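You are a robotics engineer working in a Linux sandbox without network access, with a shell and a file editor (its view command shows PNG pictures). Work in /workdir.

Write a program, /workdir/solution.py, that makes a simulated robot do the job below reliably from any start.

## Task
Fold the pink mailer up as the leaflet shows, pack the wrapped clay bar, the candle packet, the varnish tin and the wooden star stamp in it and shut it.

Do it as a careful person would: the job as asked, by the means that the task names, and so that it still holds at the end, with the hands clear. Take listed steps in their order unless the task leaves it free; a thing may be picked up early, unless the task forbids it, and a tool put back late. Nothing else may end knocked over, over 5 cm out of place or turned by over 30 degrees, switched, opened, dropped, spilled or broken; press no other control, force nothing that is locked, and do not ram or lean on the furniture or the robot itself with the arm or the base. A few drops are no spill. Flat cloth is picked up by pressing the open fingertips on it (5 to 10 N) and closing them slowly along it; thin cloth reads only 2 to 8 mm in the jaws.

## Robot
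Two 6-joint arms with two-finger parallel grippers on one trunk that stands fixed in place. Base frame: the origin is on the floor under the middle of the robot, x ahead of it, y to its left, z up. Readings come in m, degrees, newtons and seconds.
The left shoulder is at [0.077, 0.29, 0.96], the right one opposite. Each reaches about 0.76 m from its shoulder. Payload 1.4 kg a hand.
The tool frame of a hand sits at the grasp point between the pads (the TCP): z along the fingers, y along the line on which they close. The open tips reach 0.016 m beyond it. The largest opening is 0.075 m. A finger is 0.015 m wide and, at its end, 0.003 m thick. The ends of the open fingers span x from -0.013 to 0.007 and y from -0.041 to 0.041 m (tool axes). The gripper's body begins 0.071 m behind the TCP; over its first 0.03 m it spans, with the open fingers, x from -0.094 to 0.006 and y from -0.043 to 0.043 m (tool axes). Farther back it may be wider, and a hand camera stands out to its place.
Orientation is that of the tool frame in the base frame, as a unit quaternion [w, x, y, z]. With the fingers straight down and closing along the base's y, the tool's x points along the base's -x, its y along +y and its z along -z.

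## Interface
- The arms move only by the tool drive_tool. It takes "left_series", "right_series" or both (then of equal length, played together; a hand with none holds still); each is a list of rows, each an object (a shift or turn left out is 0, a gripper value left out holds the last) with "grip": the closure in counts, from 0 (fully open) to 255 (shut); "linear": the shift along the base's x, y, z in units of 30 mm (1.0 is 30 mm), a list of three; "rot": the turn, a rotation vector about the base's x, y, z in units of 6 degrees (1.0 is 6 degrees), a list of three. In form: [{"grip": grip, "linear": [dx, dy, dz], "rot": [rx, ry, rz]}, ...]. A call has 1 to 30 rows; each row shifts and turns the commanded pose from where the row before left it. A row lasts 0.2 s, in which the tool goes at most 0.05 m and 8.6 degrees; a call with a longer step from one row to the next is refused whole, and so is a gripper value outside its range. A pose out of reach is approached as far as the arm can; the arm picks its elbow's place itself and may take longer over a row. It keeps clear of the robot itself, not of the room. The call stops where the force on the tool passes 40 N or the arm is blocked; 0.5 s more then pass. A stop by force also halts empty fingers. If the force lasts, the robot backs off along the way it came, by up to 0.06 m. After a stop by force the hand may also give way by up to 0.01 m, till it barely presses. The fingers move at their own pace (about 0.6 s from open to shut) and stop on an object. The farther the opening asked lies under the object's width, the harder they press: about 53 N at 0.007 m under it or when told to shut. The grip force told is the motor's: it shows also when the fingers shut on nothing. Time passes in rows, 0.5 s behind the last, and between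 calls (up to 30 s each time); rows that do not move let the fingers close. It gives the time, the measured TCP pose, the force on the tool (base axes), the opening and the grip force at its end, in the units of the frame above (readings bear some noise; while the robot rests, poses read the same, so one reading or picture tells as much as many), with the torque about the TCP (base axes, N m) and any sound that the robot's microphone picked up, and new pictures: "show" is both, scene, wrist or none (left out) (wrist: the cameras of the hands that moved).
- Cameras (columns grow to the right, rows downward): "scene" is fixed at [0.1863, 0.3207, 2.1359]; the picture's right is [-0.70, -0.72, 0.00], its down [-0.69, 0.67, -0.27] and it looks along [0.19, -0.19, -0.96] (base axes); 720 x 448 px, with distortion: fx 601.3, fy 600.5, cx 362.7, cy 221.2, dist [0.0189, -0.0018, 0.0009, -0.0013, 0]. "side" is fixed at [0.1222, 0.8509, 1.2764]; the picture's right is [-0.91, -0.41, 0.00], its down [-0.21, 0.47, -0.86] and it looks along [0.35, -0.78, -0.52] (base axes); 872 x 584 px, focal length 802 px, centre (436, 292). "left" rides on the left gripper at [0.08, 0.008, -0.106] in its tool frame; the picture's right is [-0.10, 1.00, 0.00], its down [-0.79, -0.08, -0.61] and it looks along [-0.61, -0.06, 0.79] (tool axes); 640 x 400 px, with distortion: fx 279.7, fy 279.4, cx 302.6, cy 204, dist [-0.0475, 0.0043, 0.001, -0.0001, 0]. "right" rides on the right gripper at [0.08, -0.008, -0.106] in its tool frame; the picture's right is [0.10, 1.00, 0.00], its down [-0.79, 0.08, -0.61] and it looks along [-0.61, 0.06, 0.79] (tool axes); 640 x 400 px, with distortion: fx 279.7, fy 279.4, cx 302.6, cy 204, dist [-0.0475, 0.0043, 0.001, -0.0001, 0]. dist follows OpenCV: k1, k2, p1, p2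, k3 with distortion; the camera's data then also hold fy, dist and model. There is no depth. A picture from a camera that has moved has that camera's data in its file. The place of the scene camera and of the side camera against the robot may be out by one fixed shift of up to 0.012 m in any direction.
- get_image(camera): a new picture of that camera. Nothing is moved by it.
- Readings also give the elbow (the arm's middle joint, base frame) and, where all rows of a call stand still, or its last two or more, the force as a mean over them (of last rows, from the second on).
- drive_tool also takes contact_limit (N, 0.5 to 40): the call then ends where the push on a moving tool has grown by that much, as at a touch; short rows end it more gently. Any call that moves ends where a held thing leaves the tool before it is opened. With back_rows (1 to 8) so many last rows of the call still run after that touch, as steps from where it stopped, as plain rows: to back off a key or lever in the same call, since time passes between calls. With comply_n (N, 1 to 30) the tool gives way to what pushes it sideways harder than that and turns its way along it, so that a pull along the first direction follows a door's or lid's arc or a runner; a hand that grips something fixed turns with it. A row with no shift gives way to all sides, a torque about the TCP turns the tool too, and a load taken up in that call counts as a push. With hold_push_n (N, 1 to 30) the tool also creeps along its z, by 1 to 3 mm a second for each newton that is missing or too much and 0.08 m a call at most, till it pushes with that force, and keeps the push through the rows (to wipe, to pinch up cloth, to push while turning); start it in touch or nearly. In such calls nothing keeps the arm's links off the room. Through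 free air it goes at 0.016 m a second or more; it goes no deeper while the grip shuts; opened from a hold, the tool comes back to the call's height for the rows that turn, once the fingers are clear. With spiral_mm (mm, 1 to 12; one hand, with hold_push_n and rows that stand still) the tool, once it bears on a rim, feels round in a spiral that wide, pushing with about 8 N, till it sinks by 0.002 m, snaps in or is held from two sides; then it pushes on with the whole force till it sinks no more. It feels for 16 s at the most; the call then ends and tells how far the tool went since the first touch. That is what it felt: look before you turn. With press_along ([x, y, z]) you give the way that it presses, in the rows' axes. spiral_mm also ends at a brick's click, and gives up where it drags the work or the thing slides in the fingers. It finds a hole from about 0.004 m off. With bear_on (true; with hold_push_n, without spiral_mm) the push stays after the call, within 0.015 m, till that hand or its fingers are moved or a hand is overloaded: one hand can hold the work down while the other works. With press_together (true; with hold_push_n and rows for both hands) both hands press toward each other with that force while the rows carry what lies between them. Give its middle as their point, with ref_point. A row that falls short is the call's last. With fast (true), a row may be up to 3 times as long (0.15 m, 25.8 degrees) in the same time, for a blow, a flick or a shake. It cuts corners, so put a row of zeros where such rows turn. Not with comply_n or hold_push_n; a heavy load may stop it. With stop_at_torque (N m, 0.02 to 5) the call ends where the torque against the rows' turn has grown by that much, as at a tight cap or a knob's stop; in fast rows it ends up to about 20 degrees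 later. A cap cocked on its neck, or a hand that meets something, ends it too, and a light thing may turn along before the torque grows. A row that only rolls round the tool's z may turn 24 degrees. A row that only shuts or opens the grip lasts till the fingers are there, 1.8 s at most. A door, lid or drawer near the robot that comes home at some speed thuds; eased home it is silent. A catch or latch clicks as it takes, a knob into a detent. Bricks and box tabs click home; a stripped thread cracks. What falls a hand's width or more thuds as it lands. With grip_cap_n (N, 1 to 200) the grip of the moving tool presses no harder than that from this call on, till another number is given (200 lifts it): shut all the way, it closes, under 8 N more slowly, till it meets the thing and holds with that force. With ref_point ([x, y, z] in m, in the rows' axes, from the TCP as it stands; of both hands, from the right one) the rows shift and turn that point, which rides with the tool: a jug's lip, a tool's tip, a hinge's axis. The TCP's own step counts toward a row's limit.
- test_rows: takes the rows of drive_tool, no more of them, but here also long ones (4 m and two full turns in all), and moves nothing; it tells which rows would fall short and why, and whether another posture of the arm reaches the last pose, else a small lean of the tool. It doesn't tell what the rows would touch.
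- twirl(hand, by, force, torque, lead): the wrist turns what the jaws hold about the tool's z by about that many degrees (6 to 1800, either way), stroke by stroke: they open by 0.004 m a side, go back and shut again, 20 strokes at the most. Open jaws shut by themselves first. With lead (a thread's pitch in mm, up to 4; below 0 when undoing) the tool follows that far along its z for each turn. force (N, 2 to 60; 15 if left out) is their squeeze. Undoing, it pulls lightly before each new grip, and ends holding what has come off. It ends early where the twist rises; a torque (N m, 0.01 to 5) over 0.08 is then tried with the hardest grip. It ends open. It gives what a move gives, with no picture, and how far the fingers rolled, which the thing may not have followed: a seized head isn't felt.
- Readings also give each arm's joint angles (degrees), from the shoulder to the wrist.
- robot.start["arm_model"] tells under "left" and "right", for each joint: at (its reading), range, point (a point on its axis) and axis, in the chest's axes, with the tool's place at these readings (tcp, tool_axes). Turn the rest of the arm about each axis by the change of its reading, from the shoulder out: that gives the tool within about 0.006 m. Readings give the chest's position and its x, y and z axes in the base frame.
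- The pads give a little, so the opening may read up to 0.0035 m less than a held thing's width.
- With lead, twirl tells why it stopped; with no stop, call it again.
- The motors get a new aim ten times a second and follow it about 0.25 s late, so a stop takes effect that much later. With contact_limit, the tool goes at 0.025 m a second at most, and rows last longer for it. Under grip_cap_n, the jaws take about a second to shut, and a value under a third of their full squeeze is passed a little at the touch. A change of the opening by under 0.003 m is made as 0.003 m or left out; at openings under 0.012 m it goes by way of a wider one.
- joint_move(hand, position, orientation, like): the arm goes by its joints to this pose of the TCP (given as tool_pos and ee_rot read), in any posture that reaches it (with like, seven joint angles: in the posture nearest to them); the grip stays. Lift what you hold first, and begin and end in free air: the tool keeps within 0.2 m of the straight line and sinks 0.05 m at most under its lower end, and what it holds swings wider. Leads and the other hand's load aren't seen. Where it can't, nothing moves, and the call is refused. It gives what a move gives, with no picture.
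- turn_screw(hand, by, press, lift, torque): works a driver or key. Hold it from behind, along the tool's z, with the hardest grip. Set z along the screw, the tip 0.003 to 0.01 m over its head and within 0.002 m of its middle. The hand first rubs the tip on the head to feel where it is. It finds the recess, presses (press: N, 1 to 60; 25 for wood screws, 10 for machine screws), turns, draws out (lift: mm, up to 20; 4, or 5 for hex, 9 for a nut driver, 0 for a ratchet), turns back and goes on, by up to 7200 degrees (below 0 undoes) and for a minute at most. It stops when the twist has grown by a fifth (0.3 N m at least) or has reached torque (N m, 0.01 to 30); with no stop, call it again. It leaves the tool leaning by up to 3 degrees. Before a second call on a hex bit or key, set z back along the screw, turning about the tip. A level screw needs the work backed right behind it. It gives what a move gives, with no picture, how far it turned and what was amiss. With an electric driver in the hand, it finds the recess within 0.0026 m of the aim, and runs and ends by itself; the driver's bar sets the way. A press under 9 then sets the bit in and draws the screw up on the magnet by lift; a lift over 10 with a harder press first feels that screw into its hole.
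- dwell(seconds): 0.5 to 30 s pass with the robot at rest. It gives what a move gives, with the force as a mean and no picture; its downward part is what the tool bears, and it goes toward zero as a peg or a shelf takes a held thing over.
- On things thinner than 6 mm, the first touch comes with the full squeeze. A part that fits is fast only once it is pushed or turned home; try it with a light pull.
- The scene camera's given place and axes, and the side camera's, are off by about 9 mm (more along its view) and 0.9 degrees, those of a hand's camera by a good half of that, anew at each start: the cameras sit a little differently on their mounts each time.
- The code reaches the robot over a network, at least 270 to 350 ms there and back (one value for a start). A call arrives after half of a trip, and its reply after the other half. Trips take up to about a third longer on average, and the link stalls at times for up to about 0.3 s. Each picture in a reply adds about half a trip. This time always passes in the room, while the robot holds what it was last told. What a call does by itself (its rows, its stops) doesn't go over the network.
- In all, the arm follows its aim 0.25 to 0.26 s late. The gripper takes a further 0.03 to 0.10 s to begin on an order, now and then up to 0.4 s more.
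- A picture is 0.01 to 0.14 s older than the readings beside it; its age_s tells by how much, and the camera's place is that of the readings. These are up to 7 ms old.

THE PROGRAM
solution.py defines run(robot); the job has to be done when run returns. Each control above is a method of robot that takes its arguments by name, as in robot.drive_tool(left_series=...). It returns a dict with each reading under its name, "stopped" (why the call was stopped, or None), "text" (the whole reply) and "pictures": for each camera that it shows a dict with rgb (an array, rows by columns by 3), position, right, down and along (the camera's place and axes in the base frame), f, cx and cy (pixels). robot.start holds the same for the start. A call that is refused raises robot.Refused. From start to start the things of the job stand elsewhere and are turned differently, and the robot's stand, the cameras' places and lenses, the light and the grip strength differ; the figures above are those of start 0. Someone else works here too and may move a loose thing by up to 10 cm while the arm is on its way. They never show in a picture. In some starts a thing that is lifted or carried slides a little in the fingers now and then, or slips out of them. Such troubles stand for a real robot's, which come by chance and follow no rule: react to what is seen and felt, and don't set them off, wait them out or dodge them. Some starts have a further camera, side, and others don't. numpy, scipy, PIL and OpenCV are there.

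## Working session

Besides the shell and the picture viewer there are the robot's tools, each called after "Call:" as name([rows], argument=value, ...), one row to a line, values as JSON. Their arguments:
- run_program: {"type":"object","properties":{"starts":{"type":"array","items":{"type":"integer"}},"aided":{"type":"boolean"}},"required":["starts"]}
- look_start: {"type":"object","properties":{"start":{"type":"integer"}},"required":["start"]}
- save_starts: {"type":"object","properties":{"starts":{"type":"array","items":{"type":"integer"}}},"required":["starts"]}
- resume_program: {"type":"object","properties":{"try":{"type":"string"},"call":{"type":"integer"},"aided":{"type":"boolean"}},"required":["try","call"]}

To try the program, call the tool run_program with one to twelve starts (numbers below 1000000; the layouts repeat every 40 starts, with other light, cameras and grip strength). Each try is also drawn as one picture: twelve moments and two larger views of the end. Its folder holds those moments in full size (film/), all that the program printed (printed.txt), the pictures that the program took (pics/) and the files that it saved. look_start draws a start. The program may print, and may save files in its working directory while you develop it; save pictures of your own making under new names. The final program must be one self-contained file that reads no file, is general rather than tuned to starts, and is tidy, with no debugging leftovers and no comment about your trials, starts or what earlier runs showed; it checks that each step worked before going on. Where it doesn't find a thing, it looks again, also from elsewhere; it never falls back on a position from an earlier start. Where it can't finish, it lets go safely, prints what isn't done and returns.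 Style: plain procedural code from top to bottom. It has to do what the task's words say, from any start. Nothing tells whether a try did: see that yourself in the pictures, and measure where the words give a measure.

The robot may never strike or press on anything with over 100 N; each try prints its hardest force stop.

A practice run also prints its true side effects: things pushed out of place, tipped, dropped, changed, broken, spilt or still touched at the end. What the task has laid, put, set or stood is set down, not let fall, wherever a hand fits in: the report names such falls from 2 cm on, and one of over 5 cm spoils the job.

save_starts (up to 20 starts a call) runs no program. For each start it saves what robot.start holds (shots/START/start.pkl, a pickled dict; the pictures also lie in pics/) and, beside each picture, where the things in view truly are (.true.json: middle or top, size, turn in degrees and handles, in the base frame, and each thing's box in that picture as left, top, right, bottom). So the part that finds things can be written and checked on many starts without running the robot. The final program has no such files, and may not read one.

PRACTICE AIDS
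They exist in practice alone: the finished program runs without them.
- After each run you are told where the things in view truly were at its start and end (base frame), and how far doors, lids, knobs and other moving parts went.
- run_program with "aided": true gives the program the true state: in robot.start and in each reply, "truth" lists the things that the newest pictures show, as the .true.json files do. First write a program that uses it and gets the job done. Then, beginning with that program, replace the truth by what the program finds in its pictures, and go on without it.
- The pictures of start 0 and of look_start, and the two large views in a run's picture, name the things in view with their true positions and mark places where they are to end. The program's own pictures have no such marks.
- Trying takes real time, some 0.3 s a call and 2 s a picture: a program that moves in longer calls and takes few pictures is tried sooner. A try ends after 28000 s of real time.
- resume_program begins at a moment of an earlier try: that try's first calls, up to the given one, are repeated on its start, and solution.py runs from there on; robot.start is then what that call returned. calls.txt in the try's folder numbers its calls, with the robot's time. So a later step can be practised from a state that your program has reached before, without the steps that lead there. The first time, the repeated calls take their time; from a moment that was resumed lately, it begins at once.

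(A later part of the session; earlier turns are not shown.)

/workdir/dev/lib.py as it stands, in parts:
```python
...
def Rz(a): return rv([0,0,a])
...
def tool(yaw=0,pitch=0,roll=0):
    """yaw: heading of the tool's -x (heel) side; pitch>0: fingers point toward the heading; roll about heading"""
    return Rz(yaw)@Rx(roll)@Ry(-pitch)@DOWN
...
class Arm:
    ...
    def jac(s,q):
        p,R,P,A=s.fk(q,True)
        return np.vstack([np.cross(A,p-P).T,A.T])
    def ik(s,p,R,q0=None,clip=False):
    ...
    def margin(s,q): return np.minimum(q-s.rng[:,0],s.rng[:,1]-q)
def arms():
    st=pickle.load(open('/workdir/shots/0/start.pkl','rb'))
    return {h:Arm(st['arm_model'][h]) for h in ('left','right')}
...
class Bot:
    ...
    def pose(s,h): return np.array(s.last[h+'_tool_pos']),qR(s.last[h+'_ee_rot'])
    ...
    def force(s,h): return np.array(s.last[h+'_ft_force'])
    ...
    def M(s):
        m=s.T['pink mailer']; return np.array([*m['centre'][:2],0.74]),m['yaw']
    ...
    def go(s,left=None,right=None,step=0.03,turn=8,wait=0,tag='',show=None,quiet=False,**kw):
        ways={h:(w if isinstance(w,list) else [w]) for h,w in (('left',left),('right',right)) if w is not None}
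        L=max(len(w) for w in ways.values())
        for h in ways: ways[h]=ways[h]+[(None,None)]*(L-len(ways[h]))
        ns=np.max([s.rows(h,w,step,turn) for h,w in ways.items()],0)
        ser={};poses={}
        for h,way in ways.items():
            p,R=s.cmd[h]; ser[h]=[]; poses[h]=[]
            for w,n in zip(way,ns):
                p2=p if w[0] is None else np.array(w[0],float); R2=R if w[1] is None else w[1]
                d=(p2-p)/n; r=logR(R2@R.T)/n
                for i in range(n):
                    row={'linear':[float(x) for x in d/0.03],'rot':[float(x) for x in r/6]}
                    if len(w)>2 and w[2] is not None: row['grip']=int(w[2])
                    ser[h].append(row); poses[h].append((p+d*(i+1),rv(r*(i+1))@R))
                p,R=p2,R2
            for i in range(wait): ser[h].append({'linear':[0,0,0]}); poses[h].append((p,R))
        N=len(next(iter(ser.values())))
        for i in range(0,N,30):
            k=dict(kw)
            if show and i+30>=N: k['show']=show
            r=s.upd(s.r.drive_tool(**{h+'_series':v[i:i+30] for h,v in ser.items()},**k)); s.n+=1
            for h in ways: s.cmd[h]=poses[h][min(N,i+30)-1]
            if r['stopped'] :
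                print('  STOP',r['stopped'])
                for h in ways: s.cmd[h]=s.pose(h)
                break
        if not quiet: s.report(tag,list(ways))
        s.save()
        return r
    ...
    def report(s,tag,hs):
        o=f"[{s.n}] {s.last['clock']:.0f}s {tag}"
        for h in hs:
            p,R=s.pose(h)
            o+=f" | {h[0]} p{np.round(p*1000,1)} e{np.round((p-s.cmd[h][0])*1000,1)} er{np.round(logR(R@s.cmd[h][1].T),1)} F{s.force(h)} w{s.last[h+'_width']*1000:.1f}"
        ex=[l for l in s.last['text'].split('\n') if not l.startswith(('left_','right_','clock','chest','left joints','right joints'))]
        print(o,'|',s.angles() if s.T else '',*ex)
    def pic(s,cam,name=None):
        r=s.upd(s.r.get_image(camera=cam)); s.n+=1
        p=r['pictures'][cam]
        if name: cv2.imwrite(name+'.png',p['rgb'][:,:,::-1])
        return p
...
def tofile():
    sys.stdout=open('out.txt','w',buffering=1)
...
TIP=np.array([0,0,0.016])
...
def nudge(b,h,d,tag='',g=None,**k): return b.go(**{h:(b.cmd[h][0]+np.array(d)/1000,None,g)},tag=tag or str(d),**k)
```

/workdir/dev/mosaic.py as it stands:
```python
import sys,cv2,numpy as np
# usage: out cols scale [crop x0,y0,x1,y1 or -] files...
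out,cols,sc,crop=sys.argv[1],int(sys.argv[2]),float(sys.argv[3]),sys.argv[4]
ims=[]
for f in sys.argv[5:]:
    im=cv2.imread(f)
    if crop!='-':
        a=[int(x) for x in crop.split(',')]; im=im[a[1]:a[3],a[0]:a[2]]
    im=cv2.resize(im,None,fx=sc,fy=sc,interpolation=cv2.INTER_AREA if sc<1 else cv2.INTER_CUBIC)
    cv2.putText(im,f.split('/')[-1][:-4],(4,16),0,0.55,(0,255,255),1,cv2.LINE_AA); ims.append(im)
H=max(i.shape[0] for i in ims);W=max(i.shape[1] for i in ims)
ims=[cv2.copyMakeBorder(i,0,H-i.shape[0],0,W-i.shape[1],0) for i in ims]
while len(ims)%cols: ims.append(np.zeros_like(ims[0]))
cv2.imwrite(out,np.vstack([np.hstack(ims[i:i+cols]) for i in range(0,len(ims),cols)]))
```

```bash
cd /workdir; R=$(ls -d runs/* | tail -1); echo $R; cat $R/out.txt; python3 dev/mosaic.py tmp/a.png 2 0.8 150,100,800,540 $R/a?.png $R/l0.png
```

```text
runs/006_start22
[1] 5s  | l p[308.4  83.1 816.3] e[ 1.4 -1.1  0.5] er[-0.3  0.8  0.9] F[ 0.3 -0.7  0.1] w0.0 | r p[449.3  42.7 818. ] e[-1.2 -5.7  4.1] er[-0.4 -0.1 -1.1] F[-2.6 -2.   0.2] w0.0 | M[0.428, 0.029, 0.741] y-97 t0 
[2] 6s  | r p[456.3  48.9 783.8] e[ 5.8  0.5 14.9] er[ 0.3 -0.8 -0.9] F[-0.2  0.1  1.1] w0.0 | M[0.428, 0.029, 0.741] y-97 t0 
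  STOP stopped in row 2 (right hand): the force on the tool changed by as much as was asked (forearm on the other arm); the commanded pose now lies on the row's line, as far along as the tool got
[3] 9s (0, 0, -40) | r p[462.1  51.6 755.9] e[0. 0. 0.] er[0. 0. 0.] F[-0.1  0.8  1.2] w0.0 | M[0.428, 0.03, 0.741] y-97 t0  stopped in row 2 (right hand): the force on the tool changed by as much as was asked (forearm on the other arm); the commanded pose now lies on the row's line, as far along as the tool got
[4] 10s (0, 0, 0) | r p[462.1  51.6 756. ] e[0.  0.  0.1] er[0. 0. 0.] F[-0.8  0.2  0.9] w0.0 | M[0.428, 0.03, 0.741] y-97 t0 
[5] 12s (0, 0, -12) | r p[462.3  51.5 755.7] e[ 0.2 -0.1 11.8] er[0. 0. 0.] F[-0.6 -0.3  2.1] w0.0 | M[0.428, 0.03, 0.741] y-97 t0 
[6] 13s  | l p[304.3  86.5 774.7] e[-2.7  2.3  3.9] er[0.5 1.4 0.7] F[-0.6 -0.2  0.7] w0.0 | M[0.428, 0.03, 0.742] y-97 t0 
[7] 14s settle | l p[304.7  86.3 772.6] e[-5.1  4.5  1.8] er[0.4 1.3 0.7] F[0.1 0.8 1.2] w0.0 | M[0.428, 0.03, 0.742] y-97 t0 
[8] 15s settle | l p[305.9  85.4 771.5] e[-6.2  5.7  0.7] er[0.5 1.4 0.7] F[-1.5  1.6  1.1] w0.0 | M[0.428, 0.03, 0.742] y-97 t0 
[9] 16s settle | l p[308.6  82.3 772.6] e[-4.7  3.9  1.8] er[0.1 1.1 0.7] F[-1.3  1.4 -0.2] w0.0 | M[0.428, 0.03, 0.742] y-97 t0 
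  STOP stopped in row 2 (left hand): the force on the tool changed by as much as was asked; the commanded pose now lies on the row's line, as far along as the tool got
[10] 18s (0, 0, -40) | l p[307.   83.9 759.4] e[0. 0. 0.] er[0. 0. 0.] F[-1.5  0.5  1.8] w0.0 | M[0.428, 0.03, 0.741] y-97 t0  stopped in row 2 (left hand): the force on the tool changed by as much as was asked; the commanded pose now lies on the row's line, as far along as the tool got
[11] 20s (0, 0, 0) | l p[307.   83.8 759.4] e[ 0.  -0.1  0. ] er[0.1 0.1 0. ] F[-1.5  1.1  0.5] w0.0 | M[0.428, 0.03, 0.741] y-97 t0 
[14] 22s (0, 5, 0) | l p[309.9  82.2 760.7] e[-2.1 -1.1  1.3] er[-0.3 -0.2  0.1] F[-1.   0.2  1. ] w0.0 | M[0.428, 0.03, 0.742] y-97 t0 
[15] 23s (0, 5, 1) | l p[317.1  80.7 763.2] e[ 0.2 -2.   2.8] er[-0.5 -0.5  0.3] F[-0.5  1.2  0.2] w0.0 | M[0.43, 0.03, 0.742] y-98 t0 
[16] 24s (0, 5, 2) | l p[320.1  79.9 764.4] e[-1.8 -2.2  2. ] er[-0.3 -0.5 -0. ] F[-1.3  1.7  1.5] w0.0 | M[0.43, 0.03, 0.742] y-98 t0 
[17] 25s (0, 3, 4) | l p[319.3  81.9 766.6] e[-5.6  0.2  0.2] er[ 0.4  0.1 -0.3] F[-2.6  1.   1.2] w0.0 | M[0.43, 0.03, 0.742] y-98 t0 
[18] 26s (0, 2, 5) | l p[318.3  83.4 768.4] e[-8.6  1.9 -3. ] er[ 1.   0.7 -0.5] F[-2.1  1.  -0.1] w0.0 | M[0.43, 0.03, 0.742] y-98 t0 
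[19] 27s (0, 2, 5) | l p[317.6  84.6 769.6] e[-11.2   3.4  -6.8] er[ 1.4  1.1 -0.7] F[-3.1  1.4 -0.1] w0.0 | M[0.43, 0.03, 0.742] y-98 t0 
[20] 28s (0, 3, 6) | l p[317.3  85.  770.1] e[-14.5   4.1 -12.3] er[ 1.6  1.2 -0.6] F[-2.7  0.5 -0.4] w0.0 | M[0.43, 0.03, 0.742] y-98 t0  left hand out of reach, approached as far as the arm can: row 1 (row 1: the arm would meet the other arm; short by 0.007 m and 0.0 degrees) the left forearm leant on something, up to 4 N
[21] 30s (0, 5, 6) | l p[317.5  85.  770. ] e[-19.3   4.8 -18.4] er[ 1.6  1.2 -0.6] F[-1.3  0.7 -0.2] w0.0 | M[0.43, 0.03, 0.742] y-98 t0  left hand out of reach, approached as far as the arm can: row 1 (row 1: the arm would meet the other arm; short by 0.008 m and 0.0 degrees) the left forearm leant on something, up to 4 N
[22] 31s (0, 8, 6) | l p[317.6  84.9 770. ] e[-27.1   5.6 -24.4] er[ 1.6  1.2 -0.6] F[-2.   1.4 -0.2] w0.0 | M[0.43, 0.03, 0.742] y-98 t0  left hand out of reach, approached as far as the arm can: row 1 (row 1: the arm would meet the other arm; short by 0.01 m and 0.0 degrees) the left forearm leant on something, up to 4 N
[24] 32s y-80 z38 | l p[318.8  84.8 770.2] e[-31.9   6.  -23.6] er[ 2.6  2.8 -0.8] F[-0.7 -0.8  0.1] w0.0 | M[0.43, 0.03, 0.742] y-98 t0  the left forearm leant on something, up to 5 N
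[25] 33s y-70 z42 | l p[319.2  84.4 770.1] e[-41.4   6.8 -27.7] er[ 2.4  2.6 -0.9] F[-1.1 -0.7 -0.1] w0.0 | M[0.43, 0.03, 0.742] y-98 t0  left hand out of reach, approached as far as the arm can: row 1 (row 1: the arm would meet the other arm; short by 0.011 m and 0.0 degrees) the left forearm leant on something, up to 5 N
[26] 34s y-58 z42 | l p[319.4  84.2 770.4] e[-53.1   8.1 -27.4] er[ 2.4  2.6 -0.9] F[-1.7 -0.6  0. ] w0.0 | M[0.43, 0.03, 0.742] y-98 t0  left hand out of reach, approached as far as the arm can: row 1 (row 1: the arm would meet the other arm; short by 0.012 m and 0.0 degrees) the left forearm leant on something, up to 5 N
[27] 36s y-80 z42 | l p[312.9  86.2 767.5] e[-37.8   7.4 -30.3] er[ 1.2  1.6 -0.4] F[ 1.4 -0.5 -1.3] w0.0 | M[0.43, 0.03, 0.742] y-98 t0  the left forearm leant on something, up to 5 N
[28] 37s y-110 z42 | l p[282.7  90.1 768.1] e[-38.2   7.7 -29.7] er[ 1.3  1.6 -1.1] F[ 2.1 -0.6 -0.5] w0.0 | M[0.43, 0.03, 0.742] y-98 t0 
[30] 43s dwell | M[0.43, 0.03, 0.742] y-98 t0 
[31] 49s dwell | M[0.43, 0.03, 0.742] y-98 t0 
[32] 55s dwell | M[0.43, 0.03, 0.742] y-98 t0 
```

View /workdir/tmp/a.png

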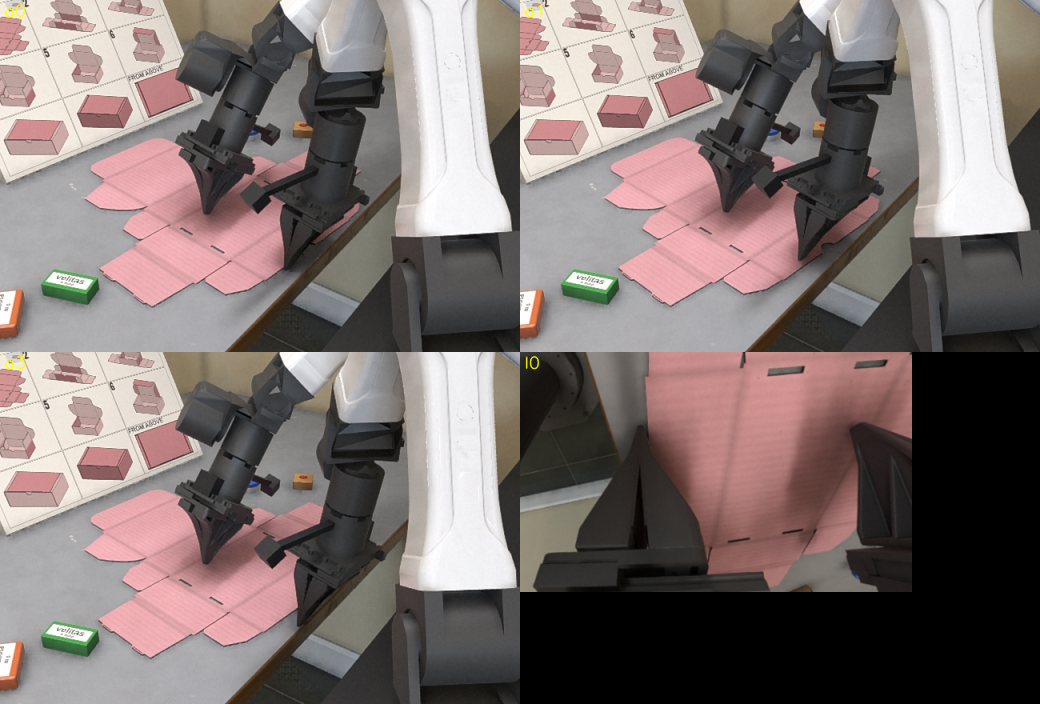

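```bash
cd /workdir; sed -i "s/print('  STOP',r\['stopped'\])/pass/; s/print(o,'|',s.angles() if s.T else '',\*ex)/print(o,'|',s.angles() if s.T else '',*[e.replace('; the commanded pose now lies on the row\\\\'s line, as far along as the tool got','').replace('the force on the tool changed by as much as was asked','touch') for e in ex])/" dev/lib.py; grep -n "print(o" dev/lib.py
cat >> dev/lib.py <<'E'
def G(w): return int(round(255*(1-w/75.)))
E
cat > solution.py <<'E'
import sys; sys.path.insert(0,'/workdir/dev')
from lib import *
def run(robot):
    tofile()
    b=Bot(robot)
    c,yaw=b.M(); Q=Rz(yaw)
    def W(x,y,z): return c+Q@np.array([x,y,z])/1000
    def tip(x,y,z,R,g=None,off=TIP): return (W(x,y,z)-R@off,R,g)
    h=yaw+90
    RR=tool(h+90,45); RL=tool(h-90,15,0)
    b.go(right=tip(-10,25,60,RR,255),left=tip(-35,-126,60,RL,255),wait=2)
    b.go(right=tip(-10,25,15,RR),wait=1)
    nudge(b,'right',(0,0,-40),contact_limit=3)
    nudge(b,'right',(0,0,-15))
    b.go(left=tip(-35,-126,15,RL),wait=1)
    nudge(b,'left',(0,0,-40),contact_limit=2)
    nudge(b,'left',(0,0,-2))
    b.pic('side','a0');b.pic('left','l0')
    for w in (15,25,35,45): nudge(b,'left',(0,0,0),tag=f'w{w}',g=G(w))
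    b.pic('left','l1')
    for d in ((0,0,4),(0,0,4),(0,0,4),(0,2,5),(0,2,5),(0,3,6),(0,5,6),(0,8,6)): nudge(b,'left',Q@np.array(d),tag=str(d))
    b.pic('side','a1')
E
```

```text
115:        print(o,'|',s.angles() if s.T else '',*[e.replace('; the commanded pose now lies on the row\'s line, as far along as the tool got','').replace('the force on the tool changed by as much as was asked','touch') for e in ex])
```

Call:
run_program(starts=[22], aided=true)

```text
start 22: the program ran to its end; ended at 31 s after 23 calls; force stops 0; side effects: kit box is still touched; picture: runs/007_start22/film.png
truly, at the start (base frame, m): pink mailer middle [0.428, 0.029, 0.741], turned -97.0 degrees; wrapped clay bar middle [0.529, 0.364, 0.749], turned -45.0 degrees; pink mailer inside top [0.432, 0.029, 0.743], turned -97.0 degrees; candle packet middle [0.503, 0.287, 0.749], turned -161.0 degrees; varnish tin middle [0.566, -0.176, 0.749], turned 106.0 degrees; wooden star stamp middle [0.494, -0.242, 0.749], turned 118.0 degrees; pink mailer left front ear middle [0.358, 0.154, 0.741], turned to -0.0 degrees (shut 90.0, open 0.0); pink mailer left wall top middle [0.447, 0.184, 0.741], turned to 0.0 degrees (shut 90.0, open 0.0); pink mailer left outer wall middle [0.443, 0.151, 0.741], turned to -0.0 degrees (shut 90.0, open 0.0); pink mailer left inner wall middle [0.451, 0.216, 0.741], turned to 0.0 degrees (shut 90.0, open 0.0); pink mailer left back ear middle [0.526, 0.132, 0.741], turned to 0.0 degrees (shut 90.0, open 0.0); pink mailer front wall middle [0.343, 0.04, 0.741], turned to 0.0 degrees (shut 90.0, open 0.0); pink mailer back wall middle [0.513, 0.018, 0.741], turned to -0.0 degrees (shut 90.0, open 0.0); pink mailer left lid wing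 middle [0.611, 0.11, 0.741], turned to 0.0 degrees (shut 90.0, open 0.0); pink mailer right front ear middle [0.329, -0.074, 0.741], turned to -0.0 degrees (shut 90.0, open 0.0); pink mailer lid middle [0.597, 0.008, 0.741], turned to -0.0 degrees (shut 90.0, open 0.0)
truly, at the end (base frame, m): pink mailer middle [0.434, 0.03, 0.742], turned -98.0 degrees; wrapped clay bar middle [0.529, 0.364, 0.749], turned -45.0 degrees; pink mailer inside top [0.438, 0.029, 0.743], turned -98.0 degrees; candle packet middle [0.503, 0.287, 0.749], turned -161.0 degrees; varnish tin middle [0.566, -0.176, 0.749], turned 106.0 degrees; wooden star stamp middle [0.494, -0.242, 0.749], turned 118.0 degrees; pink mailer back wall middle [0.519, 0.018, 0.742], turned to -0.0 degrees (shut 90.0, open 0.0); pink mailer front wall middle [0.349, 0.041, 0.741], turned to 0.0 degrees (shut 90.0, open 0.0); pink mailer left front ear middle [0.366, 0.155, 0.742], turned to 0.1 degrees (shut 90.0, open 0.0); pink mailer left back ear middle [0.533, 0.132, 0.742], turned to 0.0 degrees (shut 90.0, open 0.0); pink mailer left outer wall middle [0.451, 0.152, 0.742], turned to 0.0 degrees (shut 90.0, open 0.0); pink mailer right back ear middle [0.502, -0.095, 0.742], turned to 0.0 degrees (shut 90.0, open 0.0); pink mailer lid middle [0.603, 0.007, 0.742], turned to 0.0 degrees (shut 90.0, open 0.0); pink mailer right outer wall middle [0.417, -0.092, 0.742], turned to 0.0 degrees (shut 90.0, open 0.0); pink mailer left wall top middle [0.455, 0.184, 0.742], turned to -0.0 degrees (shut 90.0, open 0.0); pink mailer left lid wing middle [0.618, 0.109, 0.742], turned to 0.0 degrees (shut 90.0, open 0.0)
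truly, parts that move: pink mailer left front ear turns from 90 (shut) to 0 (open) degrees: -0 at the start, -0 to 0.1 on the way, 0.1 at the end; pink mailer left wall top turns from 90 (shut) to 0 (open) degrees: 0 at the start, 0 to 0 on the way, -0 at the end; pink mailer left outer wall turns from 90 (shut) to 0 (open) degrees: -0 at the start, -0 to -0 on the way, 0 at the end; pink mailer left inner wall turns from 90 (shut) to 0 (open) degrees: 0 at the start, 0 to 0 on the way, 0 at the end; pink mailer left back ear turns from 90 (shut) to 0 (open) degrees: 0 at the start, 0 to 0 on the way, 0 at the end; pink mailer front wall turns from 90 (shut) to 0 (open) degrees: 0 at the start, 0 to 0 on the way, 0 at the end; pink mailer back wall turns from 90 (shut) to 0 (open) degrees: -0 at the start, -0 to -0 on the way, -0 at the end; pink mailer left lid wing turns from 90 (shut) to 0 (open) degrees: 0 at the start, 0 to 0 on the way, 0 at the end
```

```bash
cd /workdir; R=$(ls -d runs/* | tail -1); echo $R; cat $R/out.txt; python3 dev/mosaic.py tmp/a.png 2 0.7 - $R/a?.png $R/l?.png
```

```text
runs/007_start22
[1] 5s  | l p[313.   83.5 820.7] e[5.3 0.3 5.2] er[ 0.2 -0.8  1.3] F[0.  0.  0.6] w0.0 | r p[448.1  16.9 812.8] e[-4.6 -7.7  1.5] er[-1.1  0.7 -1.1] F[-2.  -1.2  0.6] w0.0 | M[0.428, 0.029, 0.741] y-97 t0 
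[2] 6s  | r p[454.4  21.6 773.2] e[ 1.7 -3.   6.9] er[-0.6 -0.1 -1. ] F[-0.1 -0.1  0.5] w0.0 | M[0.428, 0.029, 0.741] y-97 t0 
[3] 9s (0, 0, -40) | r p[464.6  30.9 751.6] e[0. 0. 0.] er[0. 0. 0.] F[1.2 0.  0.7] w0.0 | M[0.428, 0.031, 0.741] y-97 t0  stopped in row 2 (right hand): touch
[4] 10s (0, 0, -15) | r p[465.1  31.5 750.7] e[ 0.5  0.6 14.1] er[ 0.2 -0.2  0. ] F[-1.2 -1.3  1.9] w0.0 | M[0.428, 0.031, 0.741] y-97 t0 
[5] 12s  | l p[314.9  82.4 781.5] e[ 7.2 -0.8 11. ] er[-0.1 -1.   1.2] F[0.  0.5 0.7] w0.0 | M[0.428, 0.031, 0.741] y-97 t0 
[6] 14s (0, 0, -40) | l p[316.   81.4 764.6] e[0. 0. 0.] er[0. 0. 0.] F[-0.5 -0.6  3.1] w0.0 | M[0.428, 0.031, 0.742] y-97 t0  stopped in row 2 (left hand): touch
[7] 15s (0, 0, -2) | l p[316.   81.5 764.5] e[0.  0.1 1.9] er[0. 0. 0.] F[0.3 0.2 3.3] w0.0 | M[0.428, 0.031, 0.742] y-97 t0 
[10] 17s w15 | l p[315.5  81.6 764.7] e[-0.5  0.2  2.1] er[-0.1  0.2 -0. ] F[-0.7  0.   1.4] w15.1 | M[0.429, 0.03, 0.742] y-97 t0 
[11] 19s w25 | l p[313.2  82.2 764.6] e[-2.8  0.8  2. ] er[ 0.1  0.7 -0.1] F[-0.6  0.6  2.7] w25.0 | M[0.43, 0.03, 0.742] y-97 t0 
[12] 20s w35 | l p[310.7  82.9 764.9] e[-5.3  1.5  2.3] er[0.1 1.4 0.1] F[-1.5  0.6  2.9] w34.8 | M[0.431, 0.03, 0.742] y-98 t0 
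[13] 21s w45 | l p[309.1  83.  765.3] e[-6.9  1.6  2.7] er[0.4 1.6 0. ] F[-1.3 -0.4  3.1] w44.7 | M[0.433, 0.03, 0.742] y-98 t0 
[15] 23s (0, 0, 4) | l p[315.3  79.2 766.1] e[-0.7 -2.2 -0.5] er[-0.4  0.1  0.1] F[0.8 0.3 0.7] w44.7 | M[0.434, 0.03, 0.742] y-98 t0 
[16] 24s (0, 0, 4) | l p[315.2  79.2 766.4] e[-0.8 -2.2 -4.2] er[-0.4  0.1  0.1] F[ 0.4 -0.7  0. ] w44.7 | M[0.434, 0.03, 0.742] y-98 t0 
[17] 25s (0, 0, 4) | l p[313.   81.7 766.6] e[-3.   0.3 -8. ] er[0.2 0.7 0.1] F[ 1.   0.8 -1.2] w44.7 | M[0.434, 0.03, 0.742] y-98 t0 
[18] 26s (0, 2, 5) | l p[310.5  84.6 768. ] e[ -7.5   3.4 -11.6] er[0.6 1.4 0.2] F[ 0.7 -0.1 -1.5] w44.7 | M[0.434, 0.03, 0.742] y-98 t0 
[19] 27s (0, 2, 5) | l p[311.9  84.1 773.3] e[ -8.1   3.2 -11.3] er[0.6 1.4 0.2] F[-0.3 -0.3 -1.4] w44.7 | M[0.434, 0.03, 0.742] y-98 t0 
[20] 28s (0, 3, 6) | l p[313.8  83.1 778.8] e[ -9.1   2.6 -11.8] er[0.8 1.4 0.1] F[-0.7 -0.3 -0.8] w44.7 | M[0.434, 0.03, 0.742] y-98 t0 
[21] 29s (0, 5, 6) | l p[320.1  82.7 784.7] e[ -7.8   2.8 -11.9] er[0.6 1.2 0.2] F[ 0.  -0.9 -0.9] w44.7 | M[0.434, 0.03, 0.742] y-98 t0 
[22] 30s (0, 8, 6) | l p[329.2  80.9 792.8] e[-6.7  1.9 -9.8] er[0.4 0.8 0.3] F[ 0.4 -0.4 -1.2] w44.7 | M[0.434, 0.03, 0.742] y-98 t0 
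```

View /workdir/tmp/a.png

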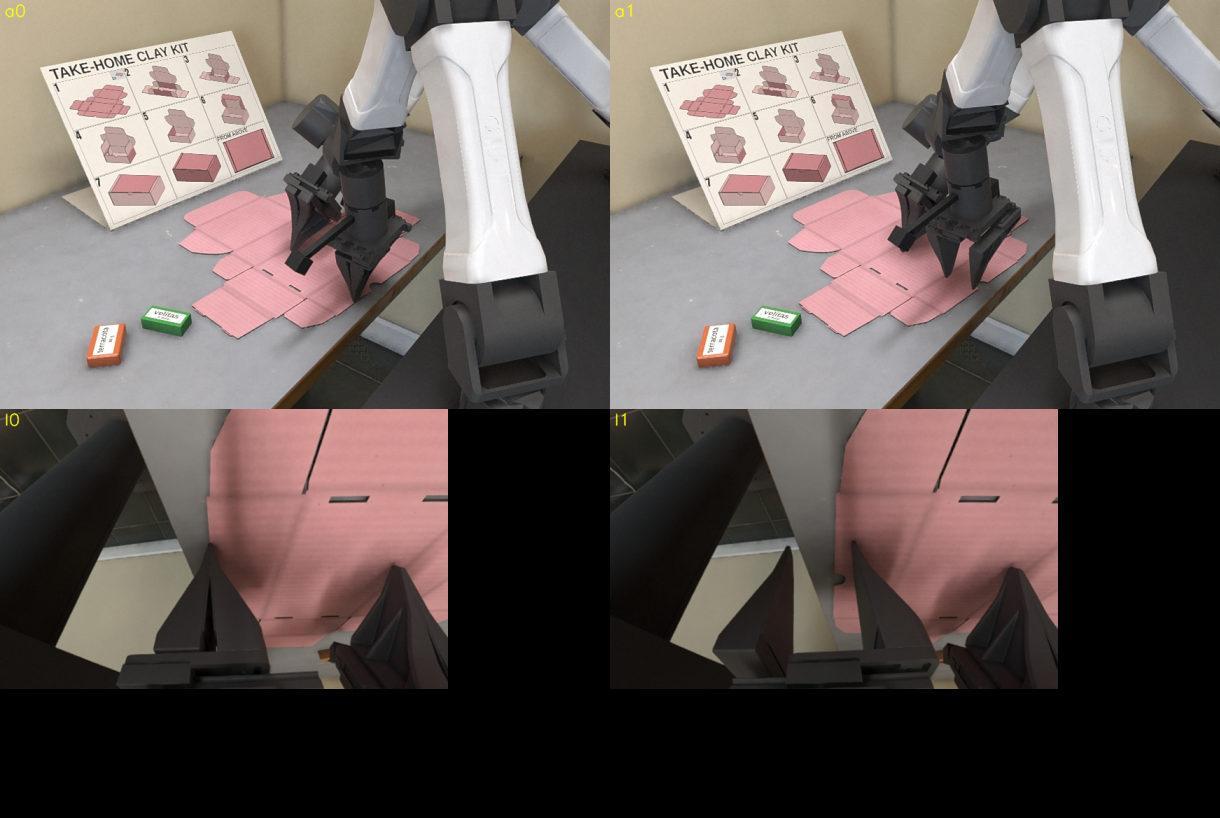

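```bash
cd /workdir; python3 - <<'E'
import sys; sys.path.insert(0,'/workdir/dev')
from lib import *
A=arms()
np.set_printoptions(precision=2)
X=[];Y=[]
for run in ('004_start22','005_start22'):
    L=pickle.load(open(f'runs/{run}/log.pkl','rb'))
    for e in L:
        for h in A:
            q=np.array(e['last'][h+'_joint angles'])[J]
            qc,_=A[h].ik(*e['cmd'][h],q)
            tau=A[h].jac(q).T@np.r_[e['last'][h+'_ft_force'],e['last'][h+'_torque']]
            X.append(q-qc);Y.append(tau)
            if h=='left' and run[2]=='5': print(e['n'],q,q-qc,tau)
X=np.array(X);Y=np.array(Y)
for j in range(6):
    k=np.polyfit(np.radians(X[:,j]),Y[:,j],1); print(j,k,np.std(Y[:,j]-np.polyval(k,np.radians(X[:,j]))))
E
```

```text
1 [ 46.8  24.5 113.   42.   90.  -49.1] [-0.39 -0.27 -0.64  0.41 -0.    0.72] [ 0.04 -0.14 -0.17 -0.04 -0.02  0.  ]
2 [ 46.8  24.5 113.1  42.   90.  -49.2] [-0.39 -0.27 -0.54  0.41 -0.    0.62] [ 0.03 -0.08 -0.48 -0.36  0.03 -0.07]
3 [ 46.8  24.5 113.1  42.   90.  -49.2] [-0.39 -0.27 -0.54  0.41 -0.    0.62] [-0.25 -0.29 -0.5  -0.24  0.17 -0.05]
4 [ 46.8  24.5 113.1  42.   90.  -49.2] [-0.39 -0.27 -0.54  0.41 -0.    0.62] [-0.26 -0.34 -0.55 -0.29  0.15 -0.04]
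5 [ 46.8  24.5 113.1  42.   90.  -49.2] [-0.39 -0.27 -0.54  0.41 -0.    0.62] [-0.03 -0.32 -0.48 -0.19  0.04 -0.03]
6 [ 46.8  24.5 113.1  42.   90.  -49.2] [-0.39 -0.27 -0.54  0.41 -0.    0.62] [ 0.11 -0.11 -0.27 -0.15 -0.06  0.03]
7 [ 46.8  24.5 113.2  42.   90.  -49.2] [-0.39 -0.27 -0.44  0.41 -0.    0.62] [ 0.05 -0.21 -0.65 -0.42  0.01 -0.05]
8 [ 55.9  23.1 135.7   5.4 107.3 -43.9] [-0.61  0.39 -0.67  1.34 -1.45 -0.6 ] [ 0.24 -0.24 -0.5  -0.23 -0.09 -0.05]
9 [ 55.9  23.8 136.    2.7 107.7 -43.7] [-0.61 -1.07 -0.69  1.11 -1.05 -0.4 ] [-0.19 -0.44 -0.41 -0.15  0.23 -0.08]
10 [ 55.9  25.  136.2   1.4 107.7 -43.7] [-0.61 -0.97 -0.61  1.03 -1.05 -0.4 ] [-0.17 -0.21 -0.12  0.01  0.15 -0.05]
11 [ 56.   25.8 136.3   0.2 107.9 -43.7] [-0.51 -1.29 -0.61  1.05 -0.85 -0.4 ] [ 0.18 -0.78 -0.38 -0.03  0.11 -0.06]
12 [ 56.2  26.1 136.4   0.  108.4 -43.7] [-0.31 -1.89 -0.57  1.81 -0.35 -0.4 ] [ 0.19 -1.38 -0.13  0.27  0.36 -0.09]
13 [ 56.6  26.5 136.4  -0.3 109.4 -43.6] [ 0.09 -2.41 -0.61  2.46  0.65 -0.3 ] [ 0.61 -2.05 -0.27  0.33  0.38 -0.06]
16 [ 56.4  26.6 136.2  -0.1 109.5 -43.8] [ 1.37 -3.08  0.71  2.39  1.19  0.99] [ 1.6  -2.84 -0.07  0.61  0.18  0.06]
17 [ 55.6  27.  134.8   2.2 108.5 -44.6] [ 1.99 -3.48  0.9   4.35  0.61  1.62] [ 2.58 -3.75  0.45  1.21 -0.01  0.21]
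18 [ 54.8  27.4 133.2   4.7 107.2 -45.4] [ 2.54 -3.92  0.96  6.43 -0.27  2.17] [ 3.39 -4.15  0.16  1.27 -0.39  0.26]
19 [ 54.2  27.7 132.    6.7 106.1 -46.1] [ 2.86 -4.22  0.97  8.1  -1.08  2.38] [ 3.21 -4.87 -0.09  1.41 -0.24  0.26]
21 [ 54.1  27.6 131.8   7.  105.9 -46.4] [ 2.76 -2.65  0.85  6.65 -1.28  2.08] [ 3.34 -4.5  -0.38  1.08 -0.43  0.27]
22 [ 53.9  27.4 131.8   7.3 105.6 -46.6] [ 2.56 -1.63  0.96  5.62 -1.58  1.88] [ 2.97 -3.15  0.39  1.21 -0.56  0.26]
23 [ 51.5  27.2 131.7   5.6 105.9 -47.5] [ 0.16 -0.23  1.06  2.12 -1.28  0.98] [-0.22  0.07  0.72  0.42  0.11  0.04]
24 [ 51.4  27.1 131.    5.1 106.4 -48.3] [ 0.31  1.03  0.96 -0.27 -0.7   0.43] [ 0.21  0.34 -0.03 -0.11 -0.23  0.03]
25 [ 50.6  26.6 129.6   6.2 106.3 -49. ] [ 0.27  1.4   0.93 -1.19 -0.56  0.48] [ 0.16  0.42  0.31  0.07 -0.18  0.05]
26 [ 49.3  26.3 127.5   8.2 106.3 -50.1] [ 0.17  1.42  1.   -1.34 -0.17  0.57] [-0.03  0.12 -0.23 -0.2  -0.08  0.03]
28 [ 48.2  26.2 125.5   9.7 106.3 -51.2] [ 0.23  0.85  1.07 -1.12  0.21  0.61] [ 0.13 -0.12  0.05  0.07 -0.03  0.01]
29 [ 46.9  26.3 123.1  10.5 106.2 -52.5] [ 0.25 -0.48  0.99 -0.85  0.56  0.6 ] [-0.16  0.08  0.56  0.35  0.08  0.08]
30 [ 48.5  26.  125.7  10.7 106.3 -51.7] [-0.63  1.81 -0.59  0.26 -0.17 -1.03] [ 0.1   0.13 -0.26 -0.24 -0.07 -0.1 ]
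31 [ 52.3  22.4 130.7  10.5 106.6 -48.4] [-0.63  1.56 -0.78  0.79 -1.07 -1.5 ] [ 0.27 -0.02 -0.47 -0.29 -0.15 -0.04]
0 [58.22  0.11] 0.3539775599783068
1 [45.49 -0.42] 0.7929705894182396
2 [31.89 -0.27] 0.31522608569246074
3 [11.06 -0.1 ] 0.29173530444085627
4 [ 3.53 -0.02] 0.14402603831487598
5 [4.03 0.01] 0.06389118245757949
```

```bash
cd /workdir; cat > solution.py <<'E'
import sys; sys.path.insert(0,'/workdir/dev')
from lib import *
def run(robot):
    tofile()
    b=Bot(robot); A=arms()
    c,yaw=b.M()
    rng=np.random.default_rng(1)
    data=[]
    park={'left':([0.25,0.48,0.98],tool(0)),'right':([0.25,-0.48,0.98],tool(0))}
    b.go(**park,step=0.045)
    for h,sg in (('left',-1),('right',1)):
        k=0
        while k<36:
            R=tool(sg*rng.uniform(-10,110),rng.uniform(-15,45),rng.uniform(-30,30))
            p=np.array([rng.uniform(0.33,0.5),rng.uniform(-0.12,0.12)+c[1]-sg*0.03,rng.uniform(0.81,0.92)])
            q,e=A[h].ik(p,R)
            cam=p+R@np.array([0.08,0,-0.106])
            if e>1e-3 or A[h].margin(q).min()<10 or cam[2]<0.84 or cam[0]<0.24 or R[2,2]>-0.65: continue
            k+=1
            r=b.go(**{h:(p,R,0 if k%3 else 255)},wait=3,step=0.04,show='wrist')
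            data.append(dict(h=h,cmd=b.cmd[h],q=b.q(h),pose=b.pose(h),pic=r['pictures'][h],w=r[h+'_width'],F=b.force(h),T=r[h+'_torque']))
        b.go(**{h:[(b.cmd[h][0]*[1,1,0]+[0,0,0.98],None),park[h]]},step=0.045)
    pickle.dump(dict(data=data,T=b.T,scene=b.pic('scene'),side=b.pic('side'),model=robot.start['arm_model']),open('data.pkl','wb'))
E
```

```text
(no output)
```

Call:
run_program(starts=[22,13,7], aided=true)

```text
start 22: the program ran to its end; ended at 237 s after 77 calls; force stops 0; side effects: none; picture: runs/008_start22/film.png
truly, at the start (base frame, m): pink mailer middle [0.428, 0.029, 0.741], turned -97.0 degrees; wrapped clay bar middle [0.529, 0.364, 0.749], turned -45.0 degrees; pink mailer inside top [0.432, 0.029, 0.743], turned -97.0 degrees; candle packet middle [0.503, 0.287, 0.749], turned -161.0 degrees; varnish tin middle [0.566, -0.176, 0.749], turned 106.0 degrees; wooden star stamp middle [0.494, -0.242, 0.749], turned 118.0 degrees; pink mailer left front ear middle [0.358, 0.154, 0.741], turned to -0.0 degrees (shut 90.0, open 0.0); pink mailer left wall top middle [0.447, 0.184, 0.741], turned to 0.0 degrees (shut 90.0, open 0.0); pink mailer left outer wall middle [0.443, 0.151, 0.741], turned to -0.0 degrees (shut 90.0, open 0.0); pink mailer left inner wall middle [0.451, 0.216, 0.741], turned to 0.0 degrees (shut 90.0, open 0.0); pink mailer left back ear middle [0.526, 0.132, 0.741], turned to 0.0 degrees (shut 90.0, open 0.0); pink mailer front wall middle [0.343, 0.04, 0.741], turned to 0.0 degrees (shut 90.0, open 0.0); pink mailer back wall middle [0.513, 0.018, 0.741], turned to -0.0 degrees (shut 90.0, open 0.0); pink mailer left lid wing middle [0.611, 0.11, 0.741], turned to 0.0 degrees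 (shut 90.0, open 0.0); pink mailer right front ear middle [0.329, -0.074, 0.741], turned to -0.0 degrees (shut 90.0, open 0.0); pink mailer lid middle [0.597, 0.008, 0.741], turned to -0.0 degrees (shut 90.0, open 0.0)
truly, at the end (base frame, m): pink mailer middle [0.428, 0.029, 0.741], turned -97.0 degrees; wrapped clay bar middle [0.529, 0.364, 0.749], turned -45.0 degrees; pink mailer inside top [0.432, 0.029, 0.743], turned -97.0 degrees; candle packet middle [0.503, 0.287, 0.749], turned -161.0 degrees; varnish tin middle [0.566, -0.176, 0.749], turned 106.0 degrees; wooden star stamp middle [0.494, -0.242, 0.749], turned 118.0 degrees; pink mailer back wall middle [0.513, 0.018, 0.741], turned to -0.0 degrees (shut 90.0, open 0.0); pink mailer front wall middle [0.343, 0.04, 0.741], turned to 0.0 degrees (shut 90.0, open 0.0); pink mailer right outer wall middle [0.412, -0.093, 0.741], turned to -0.0 degrees (shut 90.0, open 0.0); pink mailer right back ear middle [0.497, -0.095, 0.741], turned to 0.0 degrees (shut 90.0, open 0.0); pink mailer right front ear middle [0.329, -0.074, 0.741], turned to -0.0 degrees (shut 90.0, open 0.0); pink mailer right wall top middle [0.408, -0.125, 0.741], turned to 0.0 degrees (shut 90.0, open 0.0); pink mailer left outer wall middle [0.443, 0.151, 0.741], turned to -0.0 degrees (shut 90.0, open 0.0); pink mailer left back ear middle [0.526, 0.132, 0.741], turned to 0.0 degrees (shut 90.0, open 0.0); pink mailer left front ear middle [0.358, 0.154, 0.741], turned to -0.0 degrees (shut 90.0, open 0.0); pink mailer lid middle [0.597, 0.008, 0.741], turned to -0.0 degrees (shut 90.0, open 0.0)
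truly, parts that move: pink mailer left front ear turns from 90 (shut) to 0 (open) degrees: -0 at the start, -0 to -0 on the way, -0 at the end; pink mailer left wall top turns from 90 (shut) to 0 (open) degrees: 0 at the start, 0 to 0 on the way, 0 at the end; pink mailer left outer wall turns from 90 (shut) to 0 (open) degrees: -0 at the start, -0 to -0 on the way, -0 at the end; pink mailer left inner wall turns from 90 (shut) to 0 (open) degrees: 0 at the start, 0 to 0 on the way, 0 at the end; pink mailer left back ear turns from 90 (shut) to 0 (open) degrees: 0 at the start, 0 to 0 on the way, 0 at the end; pink mailer front wall turns from 90 (shut) to 0 (open) degrees: 0 at the start, 0 to 0 on the way, 0 at the end; pink mailer back wall turns from 90 (shut) to 0 (open) degrees: -0 at the start, -0 to -0 on the way, -0 at the end; pink mailer left lid wing turns from 90 (shut) to 0 (open) degrees: 0 at the start, 0 to 0 on the way, 0 at the end

start 13: the program ran to its end; ended at 243 s after 77 calls; force stops 0; side effects: none; picture: runs/008_start13/film.png
truly, at the start (base frame, m): pink mailer middle [0.466, -0.103, 0.741], turned -84.0 degrees; wrapped clay bar middle [0.591, 0.197, 0.749], turned 14.0 degrees; pink mailer inside top [0.47, -0.103, 0.743], turned -84.0 degrees; candle packet middle [0.428, 0.214, 0.749], turned 76.0 degrees; varnish tin middle [0.506, -0.365, 0.749], turned 58.0 degrees; wooden star stamp middle [0.551, -0.446, 0.749], turned -12.0 degrees; pink mailer right front ear middle [0.393, -0.226, 0.741], turned to -0.0 degrees (shut 90.0, open 0.0); pink mailer front wall middle [0.381, -0.112, 0.741], turned to 0.0 degrees (shut 90.0, open 0.0); pink mailer right outer wall middle [0.478, -0.225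, 0.741], turned to -0.0 degrees (shut 90.0, open 0.0); pink mailer right wall top middle [0.482, -0.258, 0.741], turned to 0.0 degrees (shut 90.0, open 0.0); pink mailer right inner wall middle [0.485, -0.29, 0.741], turned to 0.0 degrees (shut 90.0, open 0.0); pink mailer left front ear middle [0.37, 0.003, 0.741], turned to -0.0 degrees (shut 90.0, open 0.0); pink mailer right back ear middle [0.562, -0.209, 0.741], turned to 0.0 degrees (shut 90.0, open 0.0); pink mailer left wall top middle [0.45, 0.052, 0.741], turned to 0.0 degrees (shut 90.0, open 0.0); pink mailer left outer wall middle [0.454, 0.019, 0.741], turned to -0.0 degrees (shut 90.0, open 0.0); pink mailer left inner wall middle [0.447, 0.084, 0.741], turned to 0.0 degrees (shut 90.0, open 0.0)
truly, at the end (base frame, m): pink mailer middle [0.466, -0.103, 0.741], turned -84.0 degrees; wrapped clay bar middle [0.591, 0.197, 0.749], turned 14.0 degrees; pink mailer inside top [0.47, -0.103, 0.743], turned -84.0 degrees; candle packet middle [0.428, 0.214, 0.749], turned 76.0 degrees; varnish tin middle [0.506, -0.365, 0.749], turned 58.0 degrees; wooden star stamp middle [0.551, -0.446, 0.749], turned -12.0 degrees; pink mailer right front ear middle [0.393, -0.226, 0.741], turned to -0.0 degrees (shut 90.0, open 0.0); pink mailer right inner wall middle [0.485, -0.29, 0.741], turned to 0.0 degrees (shut 90.0, open 0.0); pink mailer right wall top middle [0.482, -0.258, 0.741], turned to 0.0 degrees (shut 90.0, open 0.0); roller hand crank middle [0.544, 0.638, 0.761], turned -82.0 degrees; pink mailer right outer wall middle [0.478, -0.225, 0.741], turned to -0.0 degrees (shut 90.0, open 0.0); pink mailer front wall middle [0.381, -0.112, 0.741], turned to 0.0 degrees (shut 90.0, open 0.0)
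truly, parts that move: pink mailer right front ear turns from 90 (shut) to 0 (open) degrees: -0 at the start, -0 to -0 on the way, -0 at the end; pink mailer front wall turns from 90 (shut) to 0 (open) degrees: 0 at the start, 0 to 0 on the way, 0 at the end; pink mailer right outer wall turns from 90 (shut) to 0 (open) degrees: -0 at the start, -0 to -0 on the way, -0 at the end; pink mailer right wall top turns from 90 (shut) to 0 (open) degrees: 0 at the start, 0 to 0 on the way, 0 at the end; pink mailer right inner wall turns from 90 (shut) to 0 (open) degrees: 0 at the start, 0 to 0 on the way, 0 at the end; pink mailer left front ear turns from 90 (shut) to 0 (open) degrees: -0 at the start, -0 to -0 on the way, -0 at the end; pink mailer right back ear turns from 90 (shut) to 0 (open) degrees: 0 at the start, 0 to 0 on the way, 0 at the end; pink mailer left wall top turns from 90 (shut) to 0 (open) degrees: 0 at the start, 0 to 0 on the way, 0 at the end

start 7: the program ran to its end; ended at 225 s after 77 calls; force stops 1, the hardest at 40 N; side effects: none; picture: runs/008_start7/film.png
truly, at the start (base frame, m): pink mailer middle [0.463, -0.025, 0.741], turned -67.0 degrees; wrapped clay bar middle [0.423, 0.234, 0.749], turned -115.0 degrees; pink mailer inside top [0.467, -0.024, 0.743], turned -67.0 degrees; candle packet middle [0.564, 0.243, 0.749], turned -63.0 degrees; varnish tin middle [0.596, -0.267, 0.749], turned 80.0 degrees; wooden star stamp middle [0.538, -0.339, 0.749], turned 146.0 degrees; pink mailer left front ear middle [0.341, 0.048, 0.741], turned to -0.0 degrees (shut 90.0, open 0.0); pink mailer left wall top middle [0.403, 0.119, 0.741], turned to 0.0 degrees (shut 90.0, open 0.0); pink mailer left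 outer wall middle [0.416, 0.088, 0.741], turned to -0.0 degrees (shut 90.0, open 0.0); pink mailer left inner wall middle [0.39, 0.148, 0.741], turned to 0.0 degrees (shut 90.0, open 0.0); pink mailer front wall middle [0.384, -0.058, 0.741], turned to 0.0 degrees (shut 90.0, open 0.0); pink mailer left back ear middle [0.497, 0.113, 0.741], turned to 0.0 degrees (shut 90.0, open 0.0); pink mailer right front ear middle [0.43, -0.164, 0.741], turned to -0.0 degrees (shut 90.0, open 0.0); pink mailer back wall middle [0.543, 0.008, 0.741], turned to -0.0 degrees (shut 90.0, open 0.0); pink mailer right outer wall middle [0.511, -0.139, 0.741], turned to -0.0 degrees (shut 90.0, open 0.0); pink mailer left lid wing middle [0.581, 0.137, 0.741], turned to 0.0 degrees (shut 90.0, open 0.0)
truly, at the end (base frame, m): pink mailer middle [0.463, -0.025, 0.741], turned -67.0 degrees; wrapped clay bar middle [0.423, 0.234, 0.749], turned -115.0 degrees; pink mailer inside top [0.467, -0.024, 0.743], turned -67.0 degrees; candle packet middle [0.564, 0.243, 0.749], turned -63.0 degrees; varnish tin middle [0.596, -0.267, 0.749], turned 80.0 degrees; wooden star stamp middle [0.538, -0.339, 0.749], turned 146.0 degrees; pink mailer right front ear middle [0.43, -0.164, 0.741], turned to -0.0 degrees (shut 90.0, open 0.0); pink mailer front wall middle [0.384, -0.058, 0.741], turned to 0.0 degrees (shut 90.0, open 0.0); pink mailer right outer wall middle [0.511, -0.139, 0.741], turned to -0.0 degrees (shut 90.0, open 0.0); pink mailer right wall top middle [0.523, -0.169, 0.741], turned to 0.0 degrees (shut 90.0, open 0.0); pink mailer right inner wall middle [0.536, -0.199, 0.741], turned to 0.0 degrees (shut 90.0, open 0.0); pink mailer left front ear middle [0.341, 0.048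, 0.741], turned to -0.0 degrees (shut 90.0, open 0.0); pink mailer right back ear middle [0.586, -0.098, 0.741], turned to 0.0 degrees (shut 90.0, open 0.0); pink mailer back wall middle [0.543, 0.008, 0.741], turned to -0.0 degrees (shut 90.0, open 0.0); pink mailer left outer wall middle [0.416, 0.088, 0.741], turned to -0.0 degrees (shut 90.0, open 0.0); pink mailer left wall top middle [0.403, 0.119, 0.741], turned to 0.0 degrees (shut 90.0, open 0.0)
truly, parts that move: pink mailer left front ear turns from 90 (shut) to 0 (open) degrees: -0 at the start, -0 to -0 on the way, -0 at the end; pink mailer left wall top turns from 90 (shut) to 0 (open) degrees: 0 at the start, 0 to 0 on the way, 0 at the end; pink mailer left outer wall turns from 90 (shut) to 0 (open) degrees: -0 at the start, -0 to -0 on the way, -0 at the end; pink mailer left inner wall turns from 90 (shut) to 0 (open) degrees: 0 at the start, 0 to 0 on the way, 0 at the end; pink mailer front wall turns from 90 (shut) to 0 (open) degrees: 0 at the start, 0 to 0 on the way, 0 at the end; pink mailer left back ear turns from 90 (shut) to 0 (open) degrees: 0 at the start, 0 to 0 on the way, 0 at the end; pink mailer right front ear turns from 90 (shut) to 0 (open) degrees: -0 at the start, -0 to -0 on the way, -0 at the end; pink mailer back wall turns from 90 (shut) to 0 (open) degrees: -0 at the start, -0 to -0 on the way, -0 at the end
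```

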